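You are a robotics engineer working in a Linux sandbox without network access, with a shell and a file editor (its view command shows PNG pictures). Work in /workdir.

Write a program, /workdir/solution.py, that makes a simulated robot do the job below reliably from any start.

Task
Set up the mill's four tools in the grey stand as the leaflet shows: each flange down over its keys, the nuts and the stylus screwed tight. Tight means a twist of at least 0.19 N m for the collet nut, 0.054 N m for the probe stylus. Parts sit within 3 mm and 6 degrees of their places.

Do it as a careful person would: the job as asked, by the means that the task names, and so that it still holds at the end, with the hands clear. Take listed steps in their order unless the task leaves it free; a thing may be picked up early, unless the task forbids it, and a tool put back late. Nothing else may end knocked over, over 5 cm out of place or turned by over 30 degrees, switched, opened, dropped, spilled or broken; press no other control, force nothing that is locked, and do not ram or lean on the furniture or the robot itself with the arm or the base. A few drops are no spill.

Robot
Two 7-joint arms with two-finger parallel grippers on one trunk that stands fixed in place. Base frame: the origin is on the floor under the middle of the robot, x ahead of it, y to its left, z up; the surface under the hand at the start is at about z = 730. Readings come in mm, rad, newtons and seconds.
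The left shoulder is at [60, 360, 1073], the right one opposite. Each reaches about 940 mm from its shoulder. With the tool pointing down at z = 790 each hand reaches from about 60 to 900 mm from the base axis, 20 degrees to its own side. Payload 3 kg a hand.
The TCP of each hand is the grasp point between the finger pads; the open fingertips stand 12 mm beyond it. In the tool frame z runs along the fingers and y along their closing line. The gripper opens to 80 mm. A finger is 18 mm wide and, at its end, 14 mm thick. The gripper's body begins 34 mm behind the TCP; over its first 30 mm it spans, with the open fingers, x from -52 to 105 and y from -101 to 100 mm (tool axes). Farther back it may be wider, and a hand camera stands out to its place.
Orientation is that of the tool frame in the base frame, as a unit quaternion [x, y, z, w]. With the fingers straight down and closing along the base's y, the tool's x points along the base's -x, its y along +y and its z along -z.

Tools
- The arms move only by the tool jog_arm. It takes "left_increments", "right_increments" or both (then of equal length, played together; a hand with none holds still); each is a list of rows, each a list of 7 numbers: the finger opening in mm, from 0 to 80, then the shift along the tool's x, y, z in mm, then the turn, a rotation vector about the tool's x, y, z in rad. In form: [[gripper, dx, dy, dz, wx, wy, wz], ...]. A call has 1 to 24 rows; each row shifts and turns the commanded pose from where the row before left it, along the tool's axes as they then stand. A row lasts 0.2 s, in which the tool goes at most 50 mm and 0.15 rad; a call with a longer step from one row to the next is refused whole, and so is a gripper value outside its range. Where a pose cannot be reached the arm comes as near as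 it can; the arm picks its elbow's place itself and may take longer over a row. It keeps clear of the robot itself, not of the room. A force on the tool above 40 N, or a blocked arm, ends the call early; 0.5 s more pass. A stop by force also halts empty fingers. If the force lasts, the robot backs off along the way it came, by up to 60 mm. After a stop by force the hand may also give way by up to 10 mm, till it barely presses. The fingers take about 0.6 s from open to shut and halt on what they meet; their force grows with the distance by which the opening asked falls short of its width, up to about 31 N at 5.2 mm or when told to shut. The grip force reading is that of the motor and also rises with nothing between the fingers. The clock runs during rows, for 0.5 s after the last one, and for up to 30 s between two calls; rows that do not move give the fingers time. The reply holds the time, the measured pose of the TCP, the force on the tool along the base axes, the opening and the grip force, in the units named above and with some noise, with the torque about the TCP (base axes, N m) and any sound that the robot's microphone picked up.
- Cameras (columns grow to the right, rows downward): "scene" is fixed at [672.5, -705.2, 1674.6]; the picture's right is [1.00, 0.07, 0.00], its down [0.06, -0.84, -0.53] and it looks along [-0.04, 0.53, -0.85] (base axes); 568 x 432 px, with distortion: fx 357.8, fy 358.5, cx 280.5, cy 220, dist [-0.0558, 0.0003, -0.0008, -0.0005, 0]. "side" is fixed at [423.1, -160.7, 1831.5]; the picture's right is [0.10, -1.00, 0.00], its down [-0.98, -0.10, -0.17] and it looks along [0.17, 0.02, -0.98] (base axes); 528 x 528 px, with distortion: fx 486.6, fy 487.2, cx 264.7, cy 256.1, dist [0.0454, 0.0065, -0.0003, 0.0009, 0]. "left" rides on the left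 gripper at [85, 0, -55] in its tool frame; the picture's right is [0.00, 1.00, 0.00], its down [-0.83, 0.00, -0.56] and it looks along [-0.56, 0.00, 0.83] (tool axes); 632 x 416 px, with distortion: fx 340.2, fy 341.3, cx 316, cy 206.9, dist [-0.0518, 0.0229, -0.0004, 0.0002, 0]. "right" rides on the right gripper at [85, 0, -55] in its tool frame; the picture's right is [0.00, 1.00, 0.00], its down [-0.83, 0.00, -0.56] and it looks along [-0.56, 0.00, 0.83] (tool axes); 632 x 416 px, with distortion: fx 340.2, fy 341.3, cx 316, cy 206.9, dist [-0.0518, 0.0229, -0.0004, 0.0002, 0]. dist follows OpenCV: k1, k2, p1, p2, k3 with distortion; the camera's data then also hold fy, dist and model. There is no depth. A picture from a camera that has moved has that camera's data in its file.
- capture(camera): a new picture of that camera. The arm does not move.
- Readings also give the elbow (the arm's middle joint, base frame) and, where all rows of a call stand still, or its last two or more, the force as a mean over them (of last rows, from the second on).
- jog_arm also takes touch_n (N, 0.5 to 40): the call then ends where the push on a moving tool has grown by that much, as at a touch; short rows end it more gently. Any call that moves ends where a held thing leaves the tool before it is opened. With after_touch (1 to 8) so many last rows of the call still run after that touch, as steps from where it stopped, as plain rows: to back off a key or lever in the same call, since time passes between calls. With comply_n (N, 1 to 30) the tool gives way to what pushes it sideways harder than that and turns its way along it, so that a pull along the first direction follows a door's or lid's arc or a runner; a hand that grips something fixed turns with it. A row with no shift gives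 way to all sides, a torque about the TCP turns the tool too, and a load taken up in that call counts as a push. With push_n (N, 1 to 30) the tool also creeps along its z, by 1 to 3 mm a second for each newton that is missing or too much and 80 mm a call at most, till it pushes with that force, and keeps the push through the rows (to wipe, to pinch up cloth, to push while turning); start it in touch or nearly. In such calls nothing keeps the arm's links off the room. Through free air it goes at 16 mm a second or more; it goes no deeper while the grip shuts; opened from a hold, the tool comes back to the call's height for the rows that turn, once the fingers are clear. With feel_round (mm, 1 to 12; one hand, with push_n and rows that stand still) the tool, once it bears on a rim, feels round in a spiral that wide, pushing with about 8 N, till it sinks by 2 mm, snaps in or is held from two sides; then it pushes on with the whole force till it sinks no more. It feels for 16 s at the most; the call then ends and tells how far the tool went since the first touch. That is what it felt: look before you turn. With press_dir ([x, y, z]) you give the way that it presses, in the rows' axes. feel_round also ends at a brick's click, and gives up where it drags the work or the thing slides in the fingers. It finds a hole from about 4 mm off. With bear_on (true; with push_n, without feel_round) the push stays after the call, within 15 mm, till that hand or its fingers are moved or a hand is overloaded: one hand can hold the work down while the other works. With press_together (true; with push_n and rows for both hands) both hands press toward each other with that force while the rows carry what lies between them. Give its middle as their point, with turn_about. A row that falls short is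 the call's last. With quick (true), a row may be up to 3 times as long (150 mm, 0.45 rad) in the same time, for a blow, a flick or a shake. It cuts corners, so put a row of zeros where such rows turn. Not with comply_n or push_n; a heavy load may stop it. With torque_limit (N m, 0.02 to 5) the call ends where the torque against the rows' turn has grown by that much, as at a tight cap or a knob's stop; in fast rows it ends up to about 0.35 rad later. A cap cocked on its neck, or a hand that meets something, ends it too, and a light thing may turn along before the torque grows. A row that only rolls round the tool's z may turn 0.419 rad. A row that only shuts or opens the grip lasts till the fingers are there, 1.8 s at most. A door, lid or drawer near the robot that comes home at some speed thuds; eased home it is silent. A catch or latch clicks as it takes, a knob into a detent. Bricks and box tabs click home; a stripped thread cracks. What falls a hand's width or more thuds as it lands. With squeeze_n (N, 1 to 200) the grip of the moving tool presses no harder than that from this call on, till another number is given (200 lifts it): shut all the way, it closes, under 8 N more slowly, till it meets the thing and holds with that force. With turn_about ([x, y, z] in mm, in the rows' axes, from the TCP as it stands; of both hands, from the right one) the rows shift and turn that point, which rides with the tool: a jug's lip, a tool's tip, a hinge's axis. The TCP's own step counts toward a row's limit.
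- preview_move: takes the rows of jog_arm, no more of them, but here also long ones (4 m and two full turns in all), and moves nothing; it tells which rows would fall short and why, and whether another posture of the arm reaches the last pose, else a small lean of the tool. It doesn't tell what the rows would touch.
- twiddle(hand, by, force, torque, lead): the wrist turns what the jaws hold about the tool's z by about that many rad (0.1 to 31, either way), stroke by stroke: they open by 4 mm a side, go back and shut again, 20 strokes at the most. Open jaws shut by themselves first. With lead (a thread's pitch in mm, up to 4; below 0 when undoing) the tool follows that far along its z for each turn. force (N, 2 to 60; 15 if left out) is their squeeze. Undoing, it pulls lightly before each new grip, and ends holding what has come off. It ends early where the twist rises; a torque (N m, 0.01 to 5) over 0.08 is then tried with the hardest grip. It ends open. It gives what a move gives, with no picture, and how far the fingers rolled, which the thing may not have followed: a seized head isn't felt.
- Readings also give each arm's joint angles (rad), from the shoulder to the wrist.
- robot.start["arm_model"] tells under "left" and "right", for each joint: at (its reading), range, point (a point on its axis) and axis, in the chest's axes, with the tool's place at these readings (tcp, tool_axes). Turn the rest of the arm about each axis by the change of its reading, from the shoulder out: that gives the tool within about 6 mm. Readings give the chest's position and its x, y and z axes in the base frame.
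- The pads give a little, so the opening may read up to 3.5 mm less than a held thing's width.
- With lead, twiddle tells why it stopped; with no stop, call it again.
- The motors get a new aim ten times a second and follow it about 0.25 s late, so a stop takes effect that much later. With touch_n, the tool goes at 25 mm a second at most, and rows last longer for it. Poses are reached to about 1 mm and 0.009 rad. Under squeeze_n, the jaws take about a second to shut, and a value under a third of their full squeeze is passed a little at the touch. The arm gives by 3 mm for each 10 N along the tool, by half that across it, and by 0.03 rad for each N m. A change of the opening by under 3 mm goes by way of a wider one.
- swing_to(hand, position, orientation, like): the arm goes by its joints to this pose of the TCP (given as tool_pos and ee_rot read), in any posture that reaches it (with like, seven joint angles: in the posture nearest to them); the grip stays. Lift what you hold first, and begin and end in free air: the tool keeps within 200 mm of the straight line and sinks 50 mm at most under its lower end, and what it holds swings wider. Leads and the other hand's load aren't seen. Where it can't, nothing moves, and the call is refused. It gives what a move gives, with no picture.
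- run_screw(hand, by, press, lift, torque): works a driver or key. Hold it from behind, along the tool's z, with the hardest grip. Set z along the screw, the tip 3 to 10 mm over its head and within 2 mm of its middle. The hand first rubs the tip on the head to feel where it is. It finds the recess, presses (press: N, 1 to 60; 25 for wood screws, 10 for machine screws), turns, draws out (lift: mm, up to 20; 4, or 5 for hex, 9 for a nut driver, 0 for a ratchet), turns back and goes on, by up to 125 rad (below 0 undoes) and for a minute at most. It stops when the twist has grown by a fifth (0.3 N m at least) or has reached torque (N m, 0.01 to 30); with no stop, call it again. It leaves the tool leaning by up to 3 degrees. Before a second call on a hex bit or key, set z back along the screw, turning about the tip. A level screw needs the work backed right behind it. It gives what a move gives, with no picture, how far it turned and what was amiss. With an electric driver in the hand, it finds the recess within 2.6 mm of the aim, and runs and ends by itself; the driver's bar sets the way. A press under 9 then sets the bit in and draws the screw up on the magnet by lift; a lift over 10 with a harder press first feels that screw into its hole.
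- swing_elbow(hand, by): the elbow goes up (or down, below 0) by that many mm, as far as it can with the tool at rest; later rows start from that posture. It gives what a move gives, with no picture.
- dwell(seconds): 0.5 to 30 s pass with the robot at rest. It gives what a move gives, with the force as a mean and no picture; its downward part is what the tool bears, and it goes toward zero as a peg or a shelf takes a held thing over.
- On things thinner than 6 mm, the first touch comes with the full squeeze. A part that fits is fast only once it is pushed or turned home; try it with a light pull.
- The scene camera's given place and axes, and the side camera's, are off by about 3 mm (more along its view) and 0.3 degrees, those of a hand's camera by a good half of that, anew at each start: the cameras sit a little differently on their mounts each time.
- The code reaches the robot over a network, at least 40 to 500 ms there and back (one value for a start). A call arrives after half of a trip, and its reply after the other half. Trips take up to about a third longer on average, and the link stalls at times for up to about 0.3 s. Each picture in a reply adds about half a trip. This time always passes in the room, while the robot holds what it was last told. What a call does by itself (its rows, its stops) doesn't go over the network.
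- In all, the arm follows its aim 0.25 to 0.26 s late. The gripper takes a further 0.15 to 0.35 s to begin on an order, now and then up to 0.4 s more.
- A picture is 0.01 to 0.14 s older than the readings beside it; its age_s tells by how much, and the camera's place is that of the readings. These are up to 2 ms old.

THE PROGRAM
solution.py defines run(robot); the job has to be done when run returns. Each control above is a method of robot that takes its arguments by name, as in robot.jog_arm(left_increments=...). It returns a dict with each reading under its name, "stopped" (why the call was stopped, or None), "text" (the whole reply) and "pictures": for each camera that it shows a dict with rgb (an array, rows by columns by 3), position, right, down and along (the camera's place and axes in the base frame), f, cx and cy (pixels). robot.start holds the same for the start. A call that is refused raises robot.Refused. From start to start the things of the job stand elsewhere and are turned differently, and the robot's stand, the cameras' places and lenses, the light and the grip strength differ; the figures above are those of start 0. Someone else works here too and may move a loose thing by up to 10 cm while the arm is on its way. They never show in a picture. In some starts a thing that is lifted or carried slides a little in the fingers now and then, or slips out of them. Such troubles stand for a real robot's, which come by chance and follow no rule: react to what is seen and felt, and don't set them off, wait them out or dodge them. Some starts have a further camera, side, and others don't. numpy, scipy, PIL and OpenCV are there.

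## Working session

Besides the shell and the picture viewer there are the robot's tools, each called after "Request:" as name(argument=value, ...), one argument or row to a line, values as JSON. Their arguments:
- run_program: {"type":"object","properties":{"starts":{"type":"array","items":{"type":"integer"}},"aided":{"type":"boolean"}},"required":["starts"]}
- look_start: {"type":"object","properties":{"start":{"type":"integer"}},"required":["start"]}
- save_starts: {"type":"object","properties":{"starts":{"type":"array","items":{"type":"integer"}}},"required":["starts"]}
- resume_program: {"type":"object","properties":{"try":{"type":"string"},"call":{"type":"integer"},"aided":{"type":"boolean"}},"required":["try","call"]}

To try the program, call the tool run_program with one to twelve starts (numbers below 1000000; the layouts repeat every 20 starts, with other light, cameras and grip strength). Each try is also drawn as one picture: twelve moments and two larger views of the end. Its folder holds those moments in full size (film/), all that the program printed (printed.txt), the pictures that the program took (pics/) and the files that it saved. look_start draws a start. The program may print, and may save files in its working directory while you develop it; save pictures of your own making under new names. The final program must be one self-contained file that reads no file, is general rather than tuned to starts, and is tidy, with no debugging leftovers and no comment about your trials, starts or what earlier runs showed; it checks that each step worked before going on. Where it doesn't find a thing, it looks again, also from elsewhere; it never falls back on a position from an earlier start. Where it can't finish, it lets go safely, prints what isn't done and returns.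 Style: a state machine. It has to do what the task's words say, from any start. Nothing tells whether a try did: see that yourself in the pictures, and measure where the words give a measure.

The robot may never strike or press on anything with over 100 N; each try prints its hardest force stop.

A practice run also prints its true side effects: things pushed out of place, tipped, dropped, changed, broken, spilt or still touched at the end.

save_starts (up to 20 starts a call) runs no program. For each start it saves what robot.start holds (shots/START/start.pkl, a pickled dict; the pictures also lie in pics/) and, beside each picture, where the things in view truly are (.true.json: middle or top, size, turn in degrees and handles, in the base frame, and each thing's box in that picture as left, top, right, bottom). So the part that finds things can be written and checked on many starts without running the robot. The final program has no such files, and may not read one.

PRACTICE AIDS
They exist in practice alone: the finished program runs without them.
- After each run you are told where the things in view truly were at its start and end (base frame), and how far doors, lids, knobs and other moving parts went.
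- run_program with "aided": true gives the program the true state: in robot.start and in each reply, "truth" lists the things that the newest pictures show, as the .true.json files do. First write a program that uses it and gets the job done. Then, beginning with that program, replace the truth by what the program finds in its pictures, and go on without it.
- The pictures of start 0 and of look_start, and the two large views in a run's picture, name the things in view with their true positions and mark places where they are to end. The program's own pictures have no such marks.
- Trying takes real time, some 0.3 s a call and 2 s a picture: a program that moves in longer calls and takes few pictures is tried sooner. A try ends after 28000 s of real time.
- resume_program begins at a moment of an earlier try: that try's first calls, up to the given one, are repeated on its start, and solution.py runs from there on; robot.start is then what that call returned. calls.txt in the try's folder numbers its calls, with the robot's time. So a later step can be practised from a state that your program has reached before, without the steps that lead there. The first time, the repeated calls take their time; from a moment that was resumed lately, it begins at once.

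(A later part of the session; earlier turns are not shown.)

```bash
cd /workdir && cat src/d_*.py src/e_*.py
```

```text
# ---------------------------------------------------------------- finding things

AREA = ((250.0, 1050.0), (-950.0, 550.0))


def plan_view(views, paint, height, cell):
    """The paint as it would lie at that height, seen from above; rows run along x, columns along y."""
    xs, ys = (np.arange(*span, cell) for span in AREA)
    points = grid(xs, ys, [height])
    steepness = np.array([unit(view.eye - points)[:, 2] for view in views]) ** 8
    total = (steepness * [view.paint(paint, points) for view in views]).sum(0)
    count = (steepness * [view.read(view.clear, view.project(points)) for view in views]).sum(0)
    return (total / np.maximum(count, 1e-9)).reshape(len(xs), len(ys)).astype(np.float32)


def find_fixture(fixture, views, bench):
    """Looks for a patch of the fixture's paint and size, and fits its outline. True if it is there."""
    cell, top = 4.0, bench + fixture.height
    painted = plan_view(views, fixture.paint, top, cell)
    marks = [(plan_view(views, paint, top + points[0, 2], cell), points[:, :2]) for paint, points in fixture.marks]
    offsets = cell * np.arange(-50, 51)
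    best = (-np.inf, None)
    for yaw in range(0, 180, 3):
        axes = frame_along(UP, heading(yaw))
        local = (grid(offsets, offsets, [0.0]) @ axes.T).reshape(len(offsets), len(offsets), 3)[..., :2]
        beyond = (np.abs(local) - fixture.half).max(-1)
        inside, outside = (beyond < 0) & (beyond > -14), (beyond > 0) & (beyond < 14)
        score = cv2.filter2D(painted, -1, inside / inside.sum() - outside / outside.sum())
        for marked, points in marks:
            near = (np.abs(local[..., None, :] - points).max(-1) < 5).any(-1)
            score += 0.5 * cv2.filter2D(marked, -1, near / near.sum())
        spot = np.unravel_index(score.argmax(), score.shape)
        if score[spot] > best[0]:
            best = score[spot], Frame(np.r_[np.array(AREA)[:, 0] + cell * np.array(spot), top], axes)
    fit = fit_edges(fixture.outline, best[1], views, (5, 5, 0, 0, 0, 0.05), reaches=(7, 5, 3, 2, 2))
    if best[0] > 0.45 and fit.support > 0.25:
        fixture.frame = fit.frame
    return fixture.frame is not None


def likeness(solid, centres, axes, views, floor, blur):
    """How much the pictures look like the solid at each of these poses, from 0 to about 1."""
    axes = np.broadcast_to(axes, centres.shape)
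    feet = centres - axes * solid.length / 2
    total, shown = np.zeros(len(centres)), np.zeros(len(centres))
    for view in views:
        towards = unit(view.eye - centres)
        frames = frame_along(axes, towards)
        slants = 6 * np.rint(np.degrees(np.arccos(np.clip((axes * towards).sum(1), -1, 1))) / 6).astype(int)
        slants[view.read(view.clear, view.project(centres + axes * floor / 2)) == 0] = -1
        for slant in np.unique(slants[slants >= 0]):
            these = slants == slant
            points, tangents, patches = solid.look(slant, floor)
            if not len(points):
                continue
            pixels, normals = view.normals(feet[these, None] + points @ frames[these], tangents @ frames[these])
            grain, clear = view.read(view.grain(blur), pixels), view.read(view.clear, pixels)
            nx, ny = normals[..., 0], normals[..., 1]
            edges = ((grain[..., 0] * (nx * nx - ny * ny) + grain[..., 1] * 2 * nx * ny) * clear).mean(1)
            paint = np.average([view.paint(name, feet[these, None] + spots @ frames[these]).mean(1)
                                for name, (spots, _) in patches.items()],
                               0, [weight for _, weight in patches.values()])
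            total[these] += edges * (0.25 + 0.75 * paint)
            shown[these] += clear.mean(1)
    return total / (shown + 0.1) / solid.clarity


Sighting = namedtuple("Sighting", "score foot axis floor")
SURE, LIKELY, FAINT = 0.45, 0.31, 0.2      # scores

# The slack of a fit: three shifts and three turns.
LOOSE, UPRIGHT, STANDING = (3, 3, 3, 0.1, 0.1, 0), (3, 3, 3, 0, 0, 0), (3, 3, 0, 0, 0, 0)
LYING, HELD = (0, 3, 3, 0.1, 0, 0), (0.1, 0.1, 3, 0, 0, 0)


def peaks(solid, centres, axes, scores, count):
    """The indices of the best poses that differ from each other."""
    axes, left, chosen = np.broadcast_to(axes, centres.shape), scores.copy(), []
    while len(chosen) < count and left.max() > 0.05:
        chosen.append(left.argmax())
        near = np.linalg.norm(centres - centres[chosen[-1]], axis=1) < max(6.0, 0.4 * solid.radius)
        left[near & (axes @ axes[chosen[-1]] > 0.95)] = 0
    return chosen


def polish(solid, foot, axis, floor, views, slack):
    """Fits one pose to the pictures' edges, with that slack in a frame whose y is level."""
    def outline(view, frame):
        return solid.outline(to_local(frame, view.eye), floor)

    frame = fit_edges(outline, Frame(foot, frame_along(axis, UP)), views, slack).frame
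    axis = frame.axes[2]
    score = likeness(solid, (frame.place + axis * solid.length / 2)[None], axis, views, floor, 0.7)[0]
    return Sighting(float(score), frame.place, axis, floor)


def sightings(solid, centres, axes, floor, views, slack, count):
    """The best fits that start from the likeliest of the given poses, best first."""
    if not len(centres):
        return []
    axes = np.broadcast_to(axes, centres.shape)
    scores = np.concatenate([likeness(solid, centres[k:k + 4000], axes[k:k + 4000], views, floor, 1.5)
                             for k in range(0, len(centres), 4000)])
    found = [polish(solid, centres[k] - axes[k] * solid.length / 2, axes[k], floor, views, slack)
             for k in peaks(solid, centres, axes, scores, count)]
    return sorted(found, key=lambda sighting: -sighting.score)


def slot_bearing(foot, views):
    """The direction of the two drive slots in the flange of an upright holder."""
    angles = np.arange(0.0, 180.0, 0.5)
    walls = join_edges([line_edges((sign * 23.5, side * 8, 112.6), (sign * 29.5, side * 8, 112.6), 1.0)
                        for sign in (-1, 1) for side in (-1, 1)])
    frames = frame_along(UP, heading(angles))
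    score = np.zeros(len(angles))
    for view in views:
        points = foot + walls.points @ frames
        beside = (-np.sign(walls.points[:, 1:2]) * [0, 1.5, 0]) @ frames
        inside, outside = (view.paint("steel", points + sign * beside) for sign in (1, -1))
        pixels, normals = view.normals(points, walls.tangents @ frames)
        grain = view.read(view.grain(0.7), pixels)
        nx, ny = normals[..., 0], normals[..., 1]
        edges = grain[..., 0] * (nx * nx - ny * ny) + grain[..., 1] * 2 * nx * ny
        score += (np.maximum(edges, 0) * np.maximum(outside - inside + 0.2, 0)).mean(1)
    return float(angles[ndimage.gaussian_filter1d(score, 3, mode="wrap").argmax()])


def rest_height(solid, axes):
    """How high the solid's middle is when it touches a level surface with its axis in these directions."""
    sine = np.sqrt(np.maximum(1 - axes[:, 2:] ** 2, 0))
    return (solid.corners[:, 0] * sine - (solid.corners[:, 1] - solid.length / 2) * axes[:, 2:]).max(1)


def hunt(solid, spots, views, count, tries=8000):
    """Searches for the solid in any attitude over these points of the surface under it; best fits first."""
    if not len(spots):
        return []
    random = np.random.default_rng(0)
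    askew = random.random(tries) < 0.25
    rise = np.where(askew, random.uniform(-0.9, 1, tries), random.choice(solid.rests, tries, p=solid.rest_shares))
    axes = heading(random.uniform(0, 360, tries)) * np.sqrt(1 - rise ** 2)[:, None] + rise[:, None] * UP
    centres = spots[random.integers(len(spots), size=tries)] + random.uniform(-2, 2, (tries, 3)) * [1, 1, 0]
    centres[:, 2] += rest_height(solid, axes) + askew * random.uniform(-8, 12, tries)
    reach = np.linalg.norm(views[0].eye - spots.mean(0)) / views[0].focal[0]
    for blur, keep in ((3.0, 40), (2.0, 24), (1.5, 3 * count)):
        best = peaks(solid, centres, axes, likeness(solid, centres, axes, views, -1, blur), keep)
        if not best:
            return []
        jitter = random.normal(size=(2, len(best), 60, 3)) * np.linspace(0, 1.5, 60)[:, None] * blur * reach
        centres = (centres[best, None] + jitter[0]).reshape(-1, 3)
        axes = unit(axes[best, None] + jitter[1] * 2 / solid.length).reshape(-1, 3)
    centres, axes = np.r_[centres, centres], np.r_[axes, -axes]
    return sightings(solid, centres, axes, -1, views, LOOSE, count)


def fluted_end_up(solid, sighting, views):
    """Whether a cutter's far end shows more pattern than its foot, as it does the right way round."""
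    pattern = np.zeros(2)
    for view in views:
        frame = Frame(sighting.foot, frame_along(sighting.axis, view.eye - sighting.foot))
        for end, span in enumerate(((0.08, 0.4), (0.6, 0.92))):
            lines = solid.radius * heading(steps(-50, 50, 10))[:, None] + \
                    steps(*(solid.length * np.array(span)), 1.5)[:, None] * UP
            pixels = view.project(to_base(frame, lines))
            tone = np.sqrt(view.read(view.colours, pixels).mean(-1))
            pattern[end] += np.median(np.abs(tone[:, 2:] - tone[:, :-2]).mean(1))
    return pattern[1] > pattern[0]


def new_edges(view, earlier, height):
    """Marks the sharp edges that were not in an earlier picture taken from about the same place."""
    def sharpness(tone):
        return np.sqrt(sum(cv2.Sobel(tone, cv2.CV_32F, *order, scale=0.125) ** 2 for order in ((1, 0), (0, 1))).sum(-1))

    rows, columns = view.clear.shape
    pixels = grid(np.arange(rows), np.arange(columns))[:, ::-1].astype(float)
    back = earlier.project(view.ground(pixels, height)).reshape(rows, columns, 2).astype(np.float32)
    before = cv2.remap(earlier.colours, back[..., 0], back[..., 1], cv2.INTER_LINEAR, borderMode=cv2.BORDER_REPLICATE)
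    now, before = np.sqrt(view.colours), np.sqrt(before)
    before *= np.median(now / np.maximum(before, 0.05), (0, 1))
    differs = np.maximum(now - cv2.dilate(before, None), cv2.erode(before, None) - now).max(-1) > 0.04
    fresh = (sharpness(now) > 0.02) & (sharpness(now - before) > 0.02) & (cv2.dilate(differs.astype(np.uint8), None) > 0)
    return (fresh * view.clear).astype(np.float32)


# ---------------------------------------------------------------- the job's parts

class Kind(NamedTuple):
    """What there is to know about a sort of part. Heights on the part count from its foot."""
    name: str
    solid: Solid
    sink: float          # how deep it stands in the rack or tray
    grip: float          # height of the TCP for a grip from above
    width: float         # width at that grip
    body: tuple          # span of heights that a leaning hand may grip
    mouth: float         # heights of its foot above the stand's top: where it enters its place,
    caught: float        # under which it stays there when let go,
    touch: float         # where it comes to rest,
    seat: float          # and where it ends
    hidden: float        # how much of it is then out of sight
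    twist: float = 0.0   # N m that it has to be tightened with


def collet_kind(paint, bore):
    return Kind(f"{paint} collet", collet_shape(paint, bore), 8, 35, 25, (21, 31), 58, 52, 36, 36, 22.5)


def cutter_kind(name, paint, width, length, point):
    solid = cutter_shape(paint, width / 2, length, point)
    return Kind(name, solid, 20, length - 10, width, (30, length - point), 71, 65, 36, 36, 35)


CHUCK_KIND = Kind("chuck", CHUCK, 89, 141, 31.5, (126, 146), 0, -6, -89, -89, 89)
PROBE_KIND = Kind("probe", PROBE, 89, 141, 43.5, (126, 151), 0, -6, -89, -89, 89)
HOLDERS = (CHUCK_KIND, PROBE_KIND)
COLLETS = (collet_kind("red", 8), collet_kind("green", 6), collet_kind("blue", 4))
CUTTERS = (cutter_kind("end mill", "gold", 16, 74, 0.5), cutter_kind("chamfer mill", "black", 12, 70, 5.5),
           cutter_kind("drill", "steel", 8, 80, 2.6))
NUT_KIND = Kind("nut", NUT, 0, 25, 42, (1, 21), 57.4, 60, 54, 48, 0, twist=0.19)
STYLUS_KIND = Kind("stylus", STYLUS, 7, 22, 14, (7, 21.5), 77, 75, 72, 70, 7, twist=0.054)

# The leaflet's steps, as (kind of part, pocket).
LEAFLET = ([(CHUCK_KIND, pocket) for pocket in range(3)] + [(PROBE_KIND, 3)]
           + [(kind, pocket) for row in (COLLETS, CUTTERS, [NUT_KIND] * 3) for pocket, kind in enumerate(row)]
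           + [(STYLUS_KIND, 3)])


class Part:
    """One part and where it was last seen. `foot` is None while its place is not known."""

    def __init__(self, kind):
        self.kind, self.solid = kind, kind.solid
        self.foot, self.axis, self.floor = None, UP, -1
        self.slot = None
        self.pocket, self.placed, self.tight = None, False, False

    def seen_as(self, sighting):
        self.foot, self.axis, self.floor, self.slot = sighting.foot, sighting.axis, sighting.floor, None

    def at(self, height):
        return self.foot + height * self.axis

    @property
    def frame(self):
        return Frame(self.foot, frame_along(self.axis, heading(0)))

    @property
    def middle(self):
        """The middle of what can be seen of it."""
        return self.at((self.solid.length + max(self.floor, 0)) / 2)

    def skin(self, spacing):
        return to_base(self.frame, self.solid.skin(spacing))

    def outline(self, eye):
        return to_base(self.frame, self.solid.outline(to_local(self.frame, eye), self.floor, 1.0).points)


# ---------------------------------------------------------------- room to move

@functools.lru_cache(maxsize=None)
def hand_skin(opening):
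    """Points on the outside of the hand and wrist, in the tool's frame."""
    def slab(xs, ys, z, filled=False):
        points = grid(steps(*xs, 2.5), steps(*ys, 2.5), [z])
        return points if filled else points[np.isin(points[:, 0], xs) | np.isin(points[:, 1], ys)]

    slabs = []
    for z in steps(12, -34, 2.5):
        thickness = 14 + 13 * ramp(z, 2, -22)
        slabs += [slab((-9, 9), (side * opening / 2, side * (opening / 2 + thickness)), z, z == 12) for side in (-1, 1)]
    for z in steps(-34, -100, 2.5):
        half = 18.5 + 13 * ramp(z, -34, -85)
        slabs.append(slab((-half, half), (-102, 102), z, z == -34))
    for xs, front, back in (((-52, -25), -43, -80), ((70, 107), -45, -95), ((25, 70), -58, -95)):
        slabs += [slab(xs, (-18, 18), z, z == front) for z in steps(front, back, 2.5)]
    slabs += [circle_edges(z * UP, 48 + 17 * ramp(z, -130, -170), 5).points for z in steps(-100, -320, 5)]
    return np.concatenate(slabs)


@functools.lru_cache(maxsize=None)
def hand_underside(opening, pitch, roll):
    """The hand's lowest point over each small square, at yaw 0."""
    points = hand_skin(opening) @ Pose(0, 0, pitch, roll).axes
    points = points[points[:, 2].argsort()]
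    return points[np.unique(np.rint(points[:, :2] / 2.5) @ [1000, 1], return_index=True)[1]]


class Relief:
    """The height of whatever stands on each square millimetre of the bench."""
    CORNER = np.array(AREA)[:, 0]

    def __init__(self, heights):
        self.heights = heights

    @classmethod
    def cells(cls, points):
        cells = np.clip(np.rint(points[..., :2] - cls.CORNER), 0, np.ptp(AREA, axis=1) - 1).astype(int)
        return cells[..., 0], cells[..., 1]

    def at(self, points):
        return self.heights[self.cells(points)]

    def widened(self, margin):
        reach = np.arange(-int(margin), int(margin) + 1)
        return Relief(cv2.dilate(self.heights, (np.hypot(*np.meshgrid(reach, reach)) <= margin).astype(np.uint8)))

    def add(self, part):
        points = part.skin(0.7)
        np.maximum.at(self.heights, self.cells(points), points[:, 2])
        return self

    def lowest(self, pose, opening, load=None):
        """How low the TCP may go over the pose's spot. `load` is the tool-frame skin of what is held."""
        points = hand_underside(round(opening), round(pose.pitch), round(pose.roll))
        if load is not None:
            points = np.concatenate([points, load @ pose._replace(yaw=0).axes])
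        points = points @ np.array([heading(pose.yaw), heading(pose.yaw + 90), UP])
        return float((self.at(pose.place + points) - points[:, 2]).max())

    def room(self, pose, opening, load=None):
        return pose.place[2] - self.lowest(pose, opening, load)

    def above(self, pose, opening, margin, load=None):
        """The pose, raised if need be to keep that margin over everything, even what is between the fingers."""
        return pose.raised(max(0.0, margin - min(self.room(pose, gap, load) for gap in (0, opening))))

    def obstruction(self, point, radius, eye):
        """How many mm of the way from a thing of that radius to the eye are blocked."""
        way = point + unit(eye - point) * np.arange(2 * radius + 5, np.linalg.norm(eye - point), 4)[:, None]
        return 4 * int((self.at(way) > way[:, 2] + 1).sum())


class Undercut(Relief):
    """A relief in which the hand may also reach under the stand's plate, where it meets the relief `below`."""

    def __init__(self, above, below, stand):
        super().__init__(above.heights)
        self.below, self.stand = below, stand

    def widened(self, margin):
        return Undercut(super().widened(margin), self.below.widened(margin), self.stand)

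    def lowest(self, pose, opening, load=None):
        points = to_base(pose, hand_skin(round(opening)))
        rise = (np.where(self.stand.shelters(points), self.below.at(points), self.at(points)) - points[:, 2]).max()
        return pose.place[2] + rise if rise < 0 else self.lowest(pose.raised(rise + 1), opening)


class World:
    """The bench with its fixtures and parts."""

    def __init__(self):
        self.bench = 730.0
        self.stand, self.rack, self.tray = Stand(), Rack(), Fixture("white", 94, 92, 24)
        self.parts = [Part(kind) for kind, _ in LEAFLET]
        self.holes = []      # rims of the holes that the parts stood in

    @property
    def fixtures(self):
        return [fixture for fixture in (self.tray, self.rack, self.stand) if fixture.frame is not None]

    def rest_on(self, bench):
        self.bench = bench
        for fixture in self.fixtures:
            fixture.frame.place[2] = bench + fixture.height

    def home(self, kind):
        return self.rack if kind in HOLDERS else self.tray

    def surface(self, points):
        """The points dropped onto the fixture or the bench under them."""
        heights = np.full(points.shape[:-1], self.bench)
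        for fixture in self.fixtures:
            heights = np.where(fixture.covers(points), fixture.frame.place[2], heights)
        return np.concatenate([points[..., :2], heights[..., None]], -1)

    def built_up(self, points):
        """From 0 to 1: how far the points lie on the leaflet's side or at the ends of the bench."""
        along, behind = np.moveaxis(to_local(self.stand.frame, points)[..., :2], -1, 0)
        return np.maximum(ramp(behind, 120, 310) * (abs(along) < 330), abs(along) > 650)

    def relief(self, without=None):
        """The bench as the hand meets it."""
        xs, ys = (np.arange(*span) for span in AREA)
        built_up = self.built_up(grid(xs, ys, [0.0])).reshape(len(xs), len(ys))
        relief = Relief((self.bench + 270 * built_up).astype(np.float32))
        for fixture in self.fixtures:
            feet = [(fixture.corners((14, 14 * (fixture is self.rack))), self.bench + 7)] * (fixture is not self.tray)
            for corners, height in feet + [(fixture.corners(), fixture.frame.place[2])]:
                cv2.fillConvexPoly(relief.heights, np.stack(Relief.cells(corners)[::-1], 1).astype(np.int32), height)
        for part in self.parts:
            if part is not without and part.foot is not None:
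                relief.add(part)
        return relief

    def relief_round(self, part):
        """The bench as the hand meets it when it reaches for this part."""
        relief = self.relief()
        if not self.stand.shelters(part.skin(3)).any():
            return relief
        return Undercut(relief, Relief(np.full_like(relief.heights, self.bench)).add(part), self.stand)

    def taken(self, sighting, part):
        """Whether the sighting lies where another part is known to be."""
        middle = sighting.foot + sighting.axis * (part.solid.length + max(sighting.floor, 0)) / 2
        for other in self.parts:
            if other is not part and other.foot is not None and (other.pocket is None or other.pocket != part.pocket):
                along = np.clip((middle - other.foot) @ other.axis, 0, other.solid.length)
                if np.linalg.norm(middle - other.at(along)) < other.solid.radius * 0.8 + 2:
                    return True
        return False

    def lane(self, point, length):
        """The nearest point of the free strip in front of the stand. The longer the part, the farther this keeps
        from the bench's edge; it also keeps off the tray's rim."""
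        frame = self.stand.frame
        spot = to_base(frame, np.array([to_local(frame, point)[0], length / 3 - 172, -self.stand.height]))
        inward = spot + 45 * frame.axes[1]
        return inward if self.tray.covers(inward) else spot

    def centre(self, pocket):
        """The point of the stand's top that lies on the axis of what has been built in this pocket."""
        nominal = self.stand.pocket(pocket)
        feet = [part.foot for part in self.parts if part.placed and part.pocket == pocket]
        return np.r_[np.mean([nominal] + feet + feet[-1:], 0)[:2], nominal[2]]

    def excess(self, part, sighting):
        """How far over its seat the part is seen to stand; infinite unless it is upright and centred there."""
        offset = sighting.foot - self.centre(part.pocket)
        return offset[2] - part.kind.seat if np.linalg.norm(offset[:2]) < 2.5 and tilt(sighting.axis) < 4 else np.inf

    def seated(self, part, sighting):
        return -4 < self.excess(part, sighting) < 2.5

    def heed_unknown(self, view, part):
        """Makes the view ignore the edges of the other parts, and heed less those of the holes."""
        for rim in self.holes:
            view.discount(rim, 0.55)
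        for other in self.parts:
            if other is not part and other.foot is not None:
                view.ignore(other.outline(view.eye))

    def heed_news(self, view, earlier, part):
        """Makes the view heed only such edges as are not in the earlier picture, and less those on other parts."""
        view.heeded = new_edges(view, earlier, self.bench + 30)
        self.heed_unknown(view, part)
        for other in self.parts:
            if other is not part and other.foot is not None:
                skin = other.skin(2)
                view.discount(skin[(skin - other.foot) @ other.axis > other.floor], 0.75)
                shank = self.stand.covers(skin) & (skin[:, 2] < self.stand.frame.place[2] - 12)
                if (shank & ~self.stand.hides(skin, view.eye)).any():
                    view.discount(skin[shank], 0.0)

    def resting_spots(self, points):
        """Where a thing over these points may rest: on a fixture, on the bench, or on the bench under the stand."""
        under = points[self.stand.covers(points)] * [1, 1, 0] + self.bench * UP
        return np.concatenate([self.surface(points), under])

    def leads(self, part, views):
        """Sightings of the part, best first, wherever the views heed something within the arm's reach."""
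        def shows(view, places):
            middles = places + part.solid.radius * UP
            return view.read(view.clear, view.project(middles)) * ~self.stand.hides(middles, view.eye)

        spots = self.resting_spots(grid(*(np.arange(*span, 3.0) for span in AREA), [0.0]))
        spots = spots[in_reach(spots) & (self.built_up(spots) < 0.5)]
        marked, shown = np.zeros((2, len(spots)))
        for view in views:
            blobs = cv2.morphologyEx(view.heeded, cv2.MORPH_CLOSE, np.ones((9, 9), np.uint8))
            blobs = cv2.morphologyEx(blobs, cv2.MORPH_OPEN, np.ones((3, 3), np.uint8))
            marked += shows(view, spots) * view.read(blobs, view.project(spots + part.solid.radius * UP))
            shown += shows(view, spots)
        spots = spots[(marked > 0) & (marked >= 0.3 * shown)]
        tiles, found = np.rint(spots / 48) @ [1, 100, 10000], []
        for tile in np.unique(tiles):
            here = spots[tiles == tile]
            middle = here.mean(0)
            near = sorted((view for view in views if shows(view, here).mean() > 0.5),
                          key=lambda view: np.linalg.norm(view.eye - middle))[:3]
            if len(here) > 2 and near:
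                found += hunt(part.solid, here, near, 2, 1500 + 15 * len(here))
        return sorted(found, key=lambda sighting: -sighting.score)

    def close_look(self, part, views, enough):
        """The best sighting of the part about where it is thought to be, in any attitude; None if there is none.

        `enough` is the score that will do anywhere but over its pocket.
        """
        kind, solid = part.kind, part.solid
        mounted = np.linalg.norm((part.foot - self.centre(part.pocket))[:2]) < 12
        shifts = grid(steps(-10, 10, 2), steps(-10, 10, 2), np.arange(-8, 13, 2) if mounted else [0])
        found = sightings(solid, part.at(solid.length / 2) + shifts, part.axis, part.floor, views, LOOSE, 3)
        best = self.likeliest(part, found, views, mounted)
        if best.score < SURE or tilt(part.axis) > 5:
            for view in views:
                self.heed_unknown(view, part)
            spots = part.at(max(part.floor, 0)) + grid(steps(-8, 8, 1), steps(-8, 8, 1), [0])
            if not mounted:
                spots = self.resting_spots(part.middle + grid(steps(-20, 20, 1), steps(-20, 20, 1), [0]))
                spots = spots[np.abs(spots[:, 2] - part.middle[2]) < solid.length / 2 + 30]
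            other = self.likeliest(part, hunt(solid, spots, views, 4, 8000), views, mounted)
            best = other if other.score * (0.85 if part.floor > 0 else 1.0) > best.score else best
        if best.score < (LIKELY if mounted else enough):
            return None
        if kind in CUTTERS and best.floor < 0 and not fluted_end_up(solid, best, views):
            return best._replace(foot=best.foot + best.axis * solid.length, axis=-best.axis)
        return best

    def likeliest(self, part, found, views, mounted):
        """The best of these sightings. Each is also tried at rest, which is likelier; most so in its seat or its hole."""
        def weighed(option):
            in_hole = not mounted and part.floor > 0 and np.linalg.norm(option.foot - part.foot) < 2.5
            return option._replace(score=option.score * (1.25 if in_hole or self.seated(part, option) else 1.0))

        solid, options = part.solid, [Sighting(0.0, part.foot, part.axis, part.floor)]
        if mounted:
            seat = self.centre(part.pocket) + part.kind.seat * UP
            options.append(polish(solid, seat, UP, part.kind.hidden - 1, views, UPRIGHT))
        for sighting in found:
            middle, floor = sighting.foot + sighting.axis * solid.length / 2, sighting.floor
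            trust = 0.6 + 0.3 * ramp(abs(sighting.axis[2]), 0.5, 0.8) if mounted else 0.8
            options.append(sighting._replace(score=sighting.score * trust))
            if mounted:
                options.append(polish(solid, middle - UP * solid.length / 2, UP, floor, views, UPRIGHT))
                continue
            level = heading(bearing(sighting.axis))
            shifts = grid([0], steps(-5, 5, 1), steps(-8, 8, 1)) @ frame_along(level, UP)
            for rise in solid.rests[np.abs(np.degrees(np.arccos(solid.rests)) - tilt(sighting.axis)) < 35]:
                axis = math.sqrt(1 - rise ** 2) * level + rise * UP
                height = rest_height(solid, axis[None])[0] - part.kind.sink * (floor > 0)
                centre = min(self.resting_spots(middle[None]) + height * UP, key=lambda spot: abs(spot[2] - middle[2]))
                options += sightings(solid, centre + shifts, axis, floor, views, LYING if abs(rise) < 1 else STANDING, 1)
        return max(map(weighed, options), key=lambda option: option.score * (not self.taken(option, part)))
```

```bash
cd /workdir && cat src/f_*.py src/g_*.py
```

```text
# ---------------------------------------------------------------- the arm

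class Trouble(Exception):
    """A step did not go as planned."""


class Dropped(Trouble):
    """The held part has left the fingers."""


def between(start, end, stride, turn=8.0):
    """Poses from just after `start` to `end`, at most `stride` mm and `turn` degrees apart."""
    shift, turns = end.place - start.place, np.subtract(end[1:], start[1:])
    angle = math.hypot(turns[0], turns[1], turns[2]) + 0.4 * min(abs(turns[0]), abs(turns[1])) * bool(start.roll or end.roll)
    count = max(1, math.ceil(max(np.linalg.norm(shift) / stride, angle / turn)))
    return [Pose(start.place + share * shift, *(start[1:] + share * turns)) for share in np.arange(1, count + 1) / count]


def rows_through(frame, poses, grip):
    rows = []
    for pose in poses:
        turn = Rotation.from_matrix(frame.axes @ pose.axes.T).as_rotvec()
        rows.append([round(float(value), 6) for value in (grip, *to_local(frame, pose.place), *turn)])
        frame = pose
    return rows


def yaw_range(place):
    """The yaws that the right wrist can take over this place."""
    middle = bearing(place - SHOULDER) + 42
    return middle - 146, middle + 146


def turnable(yaws, place):
    low, high = yaw_range(place)
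    return yaws[(low <= yaws) & (yaws <= high)]


class Arm:
    """One arm. `aim` is its commanded pose, which rows count from; `frame` is the measured one."""
    ROOMY = [0.1, -0.3, 0.1, 2.45, 0.03, 1.0, 0.2]      # joint angles
    STOPS = {"left the tool": "lost", "as much as was asked": "touch", "passed its limit": "knock", "torque grew": "twist"}

    def __init__(self, robot, side):
        self.robot, self.side, self.reply = robot, side, robot.start
        self.grip, self.holding = 80.0, False
        self.aim, self.yaw = self.frame, 0.0

    def reading(self, name):
        return np.array(self.reply[f"{self.side}_{name}"], float)

    @property
    def frame(self):
        return Frame(self.reading("tool_pos"), Rotation.from_quat(self.reading("ee_rot")).as_matrix().T)

    @property
    def opening(self):
        return float(self.reading("opening"))

    @property
    def cramped(self):
        return "out of reach" in self.reply["text"]

    @property
    def pose(self):
        axes = self.aim.axes
        pitch, roll = np.degrees([math.atan2(-axes[0, 2], -axes[2, 2]), math.asin(axes[1, 2])]).round(6)
        return Pose(self.aim.place, self.yaw + wrap(bearing(axes[1]) - 90 - self.yaw), pitch, roll)

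    def jog(self, rows, **options):
        """Plays rows. Returns None, or why they ended early: lost, touch, knock, twist or blocked."""
        self.reply = self.robot.jog_arm(**{f"{self.side}_increments": rows}, **options)
        if self.reply["stopped"] is None and not self.cramped:
            return None
        return next((name for words, name in self.STOPS.items() if words in self.reply["text"]), "blocked")

    def play(self, poses, about=None, **options):
        """Goes through the poses, a row each. `about` is a tool-frame point that the rows only turn around."""
        for first in range(0, len(poses), 24):
            batch, start = poses[first:first + 24], self.aim
            rows = rows_through(start, batch, self.grip)
            if about is not None:
                rows = [[row[0], 0.0, 0.0, 0.0, *row[4:]] for row in rows]
                options["turn_about"] = [float(value) for value in about]
            stop = self.jog(rows, **options)
            self.aim, self.yaw = batch[-1], batch[-1].yaw
            if "push_n" in options:
                self.aim = self.aim._replace(place=self.frame.place)
            if stop:
                now = self.frame
                self.aim, self.yaw = now, max(batch, key=lambda pose: (pose.axes * now.axes).sum()).yaw
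                if stop == "touch":
                    way = [start] + batch
                    k = min(range(len(batch)), key=lambda k: np.linalg.norm(way[k].place + way[k + 1].place - 2 * now.place))
                    line = unit(way[k + 1].place - way[k].place)
                    self.aim = batch[k].shifted(line * ((now.place - batch[k].place) @ line))
            self.check_hold(stop)
            if stop:
                return stop
        return None

    def check_hold(self, stop):
        if self.holding and stop == "lost":
            self.jog([[0.0] * 7])
        if self.holding and self.opening < 2.5:
            self.holding = False
            raise Dropped("it slipped out of the fingers")

    def move(self, poses, **options):
        """As play, for a way that should be free."""
        stop = self.play(poses, **options)
        if stop:
            raise Trouble(f"the arm was stopped ({stop})")

    def feel(self, poses, force, stride=5.0):
        """Goes slowly by way of the poses. True if it touches something."""
        way = [self.pose]
        for pose in poses:
            way += between(way[-1], pose, stride)
        stop = self.play(way[1:], touch_n=force)
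        if stop not in (None, "touch", "knock"):
            raise Trouble(f"the arm was stopped ({stop})")
        return stop is not None

    def settle(self, pose):
        """Takes out the offset of the measured pose and goes to the given one; right only after a gentle, free move."""
        offset = self.frame.place - self.aim.place
        turn = Rotation.from_matrix(self.frame.axes.T @ self.aim.axes).as_rotvec()
        self.aim = Frame(self.aim.place + offset * (0.5 + 0.5 * ramp(np.abs(offset), 0.7, 1.5)),
                         self.aim.axes @ turned(turn * (0.3 + 0.7 * ramp(np.abs(turn), 0.005, 0.01))).T)
        self.move(between(self.pose, pose, 25))

    def approach(self, pose, force):
        """As feel, but ends exactly at the pose if the way is free."""
        if self.feel([pose], force):
            return True
        self.settle(pose)
        return False

    def swing_home(self):
        """Goes by the joints to a pose high over the bench, in a roomy posture."""
        self.reply = self.robot.swing_to(hand=self.side, position=[500, -300, 1100], orientation=[0, 1, 0, 0],
                                         like=self.ROOMY)
        self.aim, self.yaw = self.frame, 0.0
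        self.check_hold(None)

    def open(self, opening):
        self.grip, self.holding = float(min(opening, 80)), False
        self.jog([[self.grip] + [0.0] * 6])

    def shut(self, width):
        """Closes gently on a thing of that width, and then with the full force."""
        self.grip = 0.0
        if self.jog([[opening] + [0.0] * 6 for opening in (width + 3.0, width - 3.0, 0.0)]):
            self.jog([[0.0] * 7])
        self.holding = self.opening > 2.5

    def twist(self):
        """The torque about the vertical, averaged over a short rest."""
        readings = [self.reading("ft_torque")[2]]
        for _ in range(2):
            self.reply = self.robot.dwell(seconds=0.5)
            readings.append(self.reading("ft_torque")[2])
        return float(np.mean(readings))

    def can_reach(self, *poses):
        way = [self.pose]
        for pose in poses:
            way += between(way[-1], pose, 400, 60)
        try:
            reply = self.robot.preview_move(**{f"{self.side}_increments": rows_through(self.aim, way[1:], self.grip)})
        except self.robot.Refused:
            return False
        return "fall short" not in reply["text"]

    def look(self, camera):
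        return View(self.robot.capture(camera=self.side)["pictures"][self.side], camera, self.frame, self.opening)


# ---------------------------------------------------------------- plans

def taut(way):
    """The corners, after the first pose, of a string drawn tight over these evenly spaced poses."""
    heights = np.array([pose.place[2] for pose in way])
    excess = heights - np.linspace(heights[0], heights[-1], len(way))
    peak = excess.argmax()
    return taut(way[:peak + 1]) + taut(way[peak:]) if excess[peak] > 2 else way[-1:]


def route(start, goals, relief, opening, load=None):
    """The corners of the shortest way over the goals that keeps 15 mm above the relief, and on to the last goal."""
    corners = [start]
    for goal in goals:
        way = [relief.above(pose, opening, 15, load) for pose in corners[-1:] + between(corners[-1], goal, 8, 5)]
        corners += way[:1] + taut(way)
    return corners[1:] + goals[-1:]


def viewpoint(point, yaw, distance, pitch=0.0):
    """The pose from which the camera has the point in the middle of its picture."""
    pose = Pose(point, yaw, pitch)
    return pose.shifted(-(CAMERA_PLACE + distance * CAMERA_AXIS) @ pose.axes)


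def viewpoints(part, world, yaw):
    """Two close poses, the first near the given yaw, that show the part from different sides."""
    point, radius, relief = part.middle, part.solid.radius, world.relief()
    turns, pitch, roomy, options = steps(*yaw_range(point), 15), 0.0, relief.widened(12), []
    if world.stand.shelters(point):
        turns, pitch = bearing(world.stand.frame.axes[1]) + np.array([-38, 38]), 25.0
    for turn in turns:
        for extra in range(0, 300, 15):
            pose = viewpoint(point, turn, 155 + extra, pitch)
            if roomy.room(pose, 80) > 15:
                break
        blocked = relief.obstruction(point, radius, to_base(pose, CAMERA_PLACE))
        options.append((2 * extra + 1000 * bool(blocked) + 10 * blocked + 5000 * (not in_reach(pose.place, 25)), pose))
    first = min(options, key=lambda option: option[0] + abs(option[1].yaw - yaw))[1]
    others = [option for option in options if 70 < abs(option[1].yaw - first.yaw) < 150]
    return first, min(others, key=lambda option: option[0] + abs(option[1].yaw - first.yaw) + abs(option[1].yaw) / 4)[1]


class Hold(namedtuple("Hold", "foot axis slot")):
    """Where a held part is in the tool's frame; `slot` is the bearing of its slots less the hand's yaw."""

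    @classmethod
    def of(cls, hand, foot, axis, slot=None):
        """The fingers centre the part and turn it square to their closing line, unless it lies along that."""
        foot, axis = to_local(hand, foot), hand.axes @ axis
        if abs(axis[1]) > 0.99:
            return cls(foot, axis, slot)
        height, square = -foot @ axis, unit(axis * [1, 0, 1])
        return cls((foot + height * axis) * [1, 0, 1] - height * square, square, slot)

    @property
    def pitch(self):
        """The pitch of the hand that stands the part upright."""
        pitch = math.degrees(math.atan2(-self.axis[0], -self.axis[2]))
        return pitch if abs(pitch) > 1.5 else 0.0

    def pose(self, foot, yaw, pitch=None):
        pose = Pose(foot, yaw, self.pitch if pitch is None else pitch)
        return pose.shifted(-self.foot @ pose.axes)

    def swung(self, degrees):
        """The hold after the part has swung round the line between the pads."""
        pivot, turn = self.foot + self.axis * ((PAD - self.foot) @ self.axis), turned([0, math.radians(degrees), 0])
        return self._replace(foot=pivot + turn @ (self.foot - pivot), axis=turn @ self.axis)

    def skin(self, solid):
        return to_base(Frame(self.foot, frame_along(self.axis, (0, 1, 0))), solid.skin(3))


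Grip = namedtuple("Grip", "merit pose opening width hold")


def attitude(pose):
    return round(pose.yaw / 25), round(pose.pitch / 10), round(pose.roll / 10)


def visit(pose):
    """The way down to the pose and up again."""
    return pose.raised(60), pose, pose.raised(60)


def accessible(grip, relief, stand):
    """Whether the open hand can slide in under the stand's plate to this grip, if it has to."""
    outside = grip.pose.shifted(stand.way_out(grip.pose, hand_skin(round(grip.opening))))
    return all(relief.room(pose, grip.opening) > 0 for pose in between(grip.pose, outside, 4))


def pad_chord(hold, span, slack=0.0):
    """How much of that span of the part's axis lies between the pads, or within `slack` mm of them."""
    points = hold.foot + np.arange(*span, 0.5)[:, None] * hold.axis
    return 0.5 * np.sum((np.abs(points - PAD)[:, ::2] < 9 + slack).all(1))


def end_grips(part, relief, margin):
    """Grips from beyond the part's top, along its axis. They keep the fingers over a holder's slots or between them."""
    opening, axis = min(80, part.kind.width + 2 * margin + 3), part.axis
    yaws = bearing(axis) + 10 * np.arange(-45, 45) if part.slot is None else part.slot + 15 + 30 * np.arange(-18, 18)
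    for yaw in turnable(yaws, part.foot):
        ahead, aside = -axis @ heading(yaw), -axis @ heading(yaw + 90)
        pitch, roll = np.degrees([math.atan2(ahead, math.hypot(aside, axis[2])), math.atan2(aside, axis[2])])
        pose = Pose(part.at(part.kind.grip), yaw, pitch, roll)
        if -50 <= pitch <= 30 and abs(roll) < 30 and relief.room(pose, opening) > 0.5:
            hold = Hold.of(pose, part.foot, axis, None if part.slot is None else part.slot - yaw)
            yield Grip(-0.5 * abs(roll) - 0.005 * abs(yaw - 20), pose, opening, part.kind.width, hold)


def side_grips(part, relief, margin):
    """Grips across the part's body. A holder that is lifted like this swings down."""
    kind, heavy = part.kind, part.kind in HOLDERS
    yaws = turnable(bearing(part.axis) + 8 * np.arange(-60, 60), part.foot)
    for yaw, roll in grid(yaws, (0, -15, 15, -25, 25) if heavy else [0]):
        askew = abs(part.axis @ Pose(0, yaw, 0, roll).axes[1])
        opening = 80 if roll else min(80, kind.width + 2 * margin + 3)
        places = grid(np.arange(-55.0, 31.0, 5), steps(kind.body[0] + 3, kind.body[1] + 6 * (not heavy), 4))
        for pitch, height in places if askew < 0.15 else ():
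            pose = Pose(part.at(height), yaw, pitch, roll)
            pose = pose.shifted(-5 * pose.axes[2])
            raised = max(0.0, 0.7 - relief.room(pose, opening))
            pose = pose.raised(raised)
            hold = Hold.of(pose, part.foot, part.axis)
            chord = pad_chord(hold, kind.body)
            if chord >= 5 and (raised < 3 or not heavy):
                if heavy:
                    hold = Hold.of(pose._replace(roll=0.0), part.at(height) - height * UP, UP)
                merit = (min(chord, 12) - 30 * askew - 0.005 * abs(yaw - 20) - 0.03 * abs(pitch) - 0.1 * abs(roll)
                         - 0.08 * abs(hold.pitch) - (0.4 if heavy else 0.05) * abs(height - np.mean(kind.body)))
                yield Grip(merit, pose, opening, kind.width, hold)


def flange_grips(part, relief, margin):
    """Grips on the rim of a lying holder's flange, closing along its axis: good only for laying it somewhere else."""
    opening, lying = FLANGE_WIDTH + 2 * margin + 8, part.kind in HOLDERS and 60 < tilt(part.axis) < 120
    for yaw in turnable(bearing(part.axis) + 90 + 180 * np.arange(-3, 3), part.foot) if lying else ():
        roll = math.degrees(math.asin(part.axis[2] * np.sign(part.axis @ heading(yaw + 90))))
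        for pitch in (-45.0, -30.0, -15.0, 0.0, 15.0, 30.0):
            pose = Pose(part.at(FLANGE_MIDDLE), yaw, pitch, roll)
            pose = pose.shifted(-36.5 * pose.axes[2])
            if relief.room(pose, opening) > 0.3:
                merit = -0.1 * abs(abs(pitch) - 30) - 0.005 * abs(yaw - 20)      # it tends to rest with a slot on top
                yield Grip(merit, pose, opening, FLANGE_WIDTH, Hold.of(pose, part.foot, part.axis))


def rough_grips(part, relief, margin):
    """Grips anywhere on a lying part, which may turn it as they close: good only for laying it somewhere else."""
    solid = part.solid
    for yaw in turnable(bearing(part.axis) + 10 * np.arange(-45, 45), part.foot) if 45 < tilt(part.axis) < 135 else ():
        askew = abs(part.axis @ heading(yaw + 90))
        for pitch, height in grid((-55, -40, -20, 0, 15, 30), steps(2, solid.length - 2, solid.length / 12)):
            pose = Pose(part.at(height), yaw, pitch)
            pose = pose.shifted(-5 * pose.axes[2])
            pose = pose.raised(max(0.0, 0.7 - relief.room(pose, 80)))
            hold = Hold.of(pose, part.foot, part.axis)
            if pad_chord(hold, (0, solid.length), 2) >= 5:
                merit = min(pad_chord(hold, (0, solid.length)), 12) - 8 * askew - 0.03 * abs(pitch) - 12 * abs(height / solid.length - 0.5)
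                yield Grip(merit, pose, 80, None, hold)


def bite(pose, skin):
    """How far within the pads' edges the fingers meet the widest part of this skin, and how wide that is."""
    x, y, z = (to_local(pose, skin) - PAD).T
    within, width = 9 - np.maximum(abs(x), abs(z)), np.ptp(y)
    return min(within[y < y.min() + 0.025 * width].max(), within[y > y.max() - 0.025 * width].max()), width


def tip_grips(stand, part, relief, margin):
    """Grips with the fingertips of a low hand: good only for drawing a part out from under the stand."""
    yaws = turnable(bearing(stand.frame.axes[1]) + grid((-180, 180), steps(-30, 30, 10)).sum(1), part.foot)
    skin = part.skin(1)
    for yaw, pitch, back in grid(yaws, (-50, -55, -59, -62, -65), steps(4, 16, 3)):
        pose = Pose(part.middle + back * heading(yaw), yaw, pitch)
        opening = min(80, bite(pose, skin)[1] + 2 * margin + 5)
        pose = pose.raised(max(0.0, 0.7 - relief.room(pose, opening)))
        depth, _ = bite(pose, skin)
        if depth > 1.5:
            yield Grip(depth, pose, opening, None, Hold.of(pose, part.foot, part.axis))


class Landing(namedtuple("Landing", "yaw last_yaw short")):
    """The hand's yaw as it arrives and after turning the part, and by how much it stays too high."""

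    @property
    def turns(self):
        return self.yaw != self.last_yaw


def shortfalls(relief, hold, foot, yaws, opening):
    """For each yaw: by how much the hand is kept from bringing the upright part's foot to this point."""
    return np.array([max(0.0, 1.8 - relief.room(hold.pose(foot, yaw), opening)) for yaw in yaws])


def sweep(relief, hold, foot, opening, allowed):
    """The widest turn that the hand can make round the upright part, at most `allowed` mm too high."""
    yaws = steps(*yaw_range(foot), 4)
    short = shortfalls(relief, hold, foot, yaws, opening)
    runs, count = ndimage.label(short <= allowed)
    best = max((runs == run for run in range(1, count + 1)), default=None,
               key=lambda run: np.ptp(yaws[run]) - 0.2 * abs(yaws[run].mean()))
    if best is None or np.ptp(yaws[best]) < 45:
        return None
    return Landing(yaws[best].max(), yaws[best].min(), short[best].max())


def landings(relief, kind, hold, centre, key_bearing, opening):
    """Up to three ways in which the hand can bring a part, held like this, to its place; the handiest first."""
    foot, found = centre + kind.touch * UP, []
    if not (abs(hold.pitch) < 47 if kind.twist else -66 < hold.pitch < 92):
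        return []
    if kind.twist:
        turn = sweep(relief, hold, foot, opening, 0.0)
        return [turn._replace(yaw=min(turn.yaw, turn.last_yaw + 120))] if turn else []
    yaws = steps(*yaw_range(centre), 10) if hold.slot is None else key_bearing - hold.slot + 180 * np.arange(-4, 5)
    yaws = turnable(yaws, centre)
    handy = bearing(centre - SHOULDER) + 180 * (hold.pitch < 0) if abs(hold.pitch) > 20 else 0.0
    short = shortfalls(relief, hold, foot, yaws, opening)
    for k in np.argsort(short + 0.02 * np.abs(yaws - handy)):
        if short[k] < min(12, kind.caught - kind.touch - 1) and all(abs(yaws[k] - other.yaw) > 35 for other in found):
            found.append(Landing(yaws[k], yaws[k], short[k]))
    return found[:3]


def screwing_holds(kind):
    """The grips for turning a part that stands on its thread, the handiest first."""
    for pitch in (0.0, -35.0, -40.0, 40.0):
        pose = Pose(UP * (kind.body[1] - 4 if pitch else kind.grip), 0.0, pitch)
        yield Hold.of(pose.shifted(-8 * pose.axes[2]) if pitch else pose, np.zeros(3), UP)


def laying(relief, world, part, grip):
    """A pose that lays the gripped part on a free spot where it can be gripped well; None if there is none."""
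    hold, opening, options = grip.hold, grip.opening, []
    pitch = grip.pose.pitch if hold.axis[1] else min((wrap(hold.pitch + side) for side in (-90, 90)), key=abs)
    load, middle = hold.skin(part.solid), hold.foot + hold.axis * part.solid.length / 2
    for pocket in (2, 3, 1) if -62 < pitch < 38 else ():
        spot = world.lane(world.stand.pocket(pocket), min(part.solid.length, 80))
        for yaw in steps(*yaw_range(spot), 15):
            pose = Pose(spot, yaw, float(np.clip(pitch, -55, 35)))
            pose = pose.shifted(-middle @ pose.axes)
            pose = pose.raised(-relief.room(pose, opening, load))
            fall = to_base(pose, load)[:, 2].min() - world.bench
            backward = hold.axis @ pose.axes @ world.stand.frame.axes[1]
            if fall < 10:
                options.append((fall - 4 * abs(backward) + 2 * backward, fall, pose))
    for _, fall, pose in sorted(options, key=lambda option: option[0]):
        laid = Part(part.kind)
        laid.foot, laid.axis = to_base(pose, hold.foot) - fall * UP, hold.axis @ pose.axes
        if any(-66 < later.hold.pitch < 82 and not later.pose.roll for later in side_grips(laid, relief, 4)):
            return pose
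    return None
```

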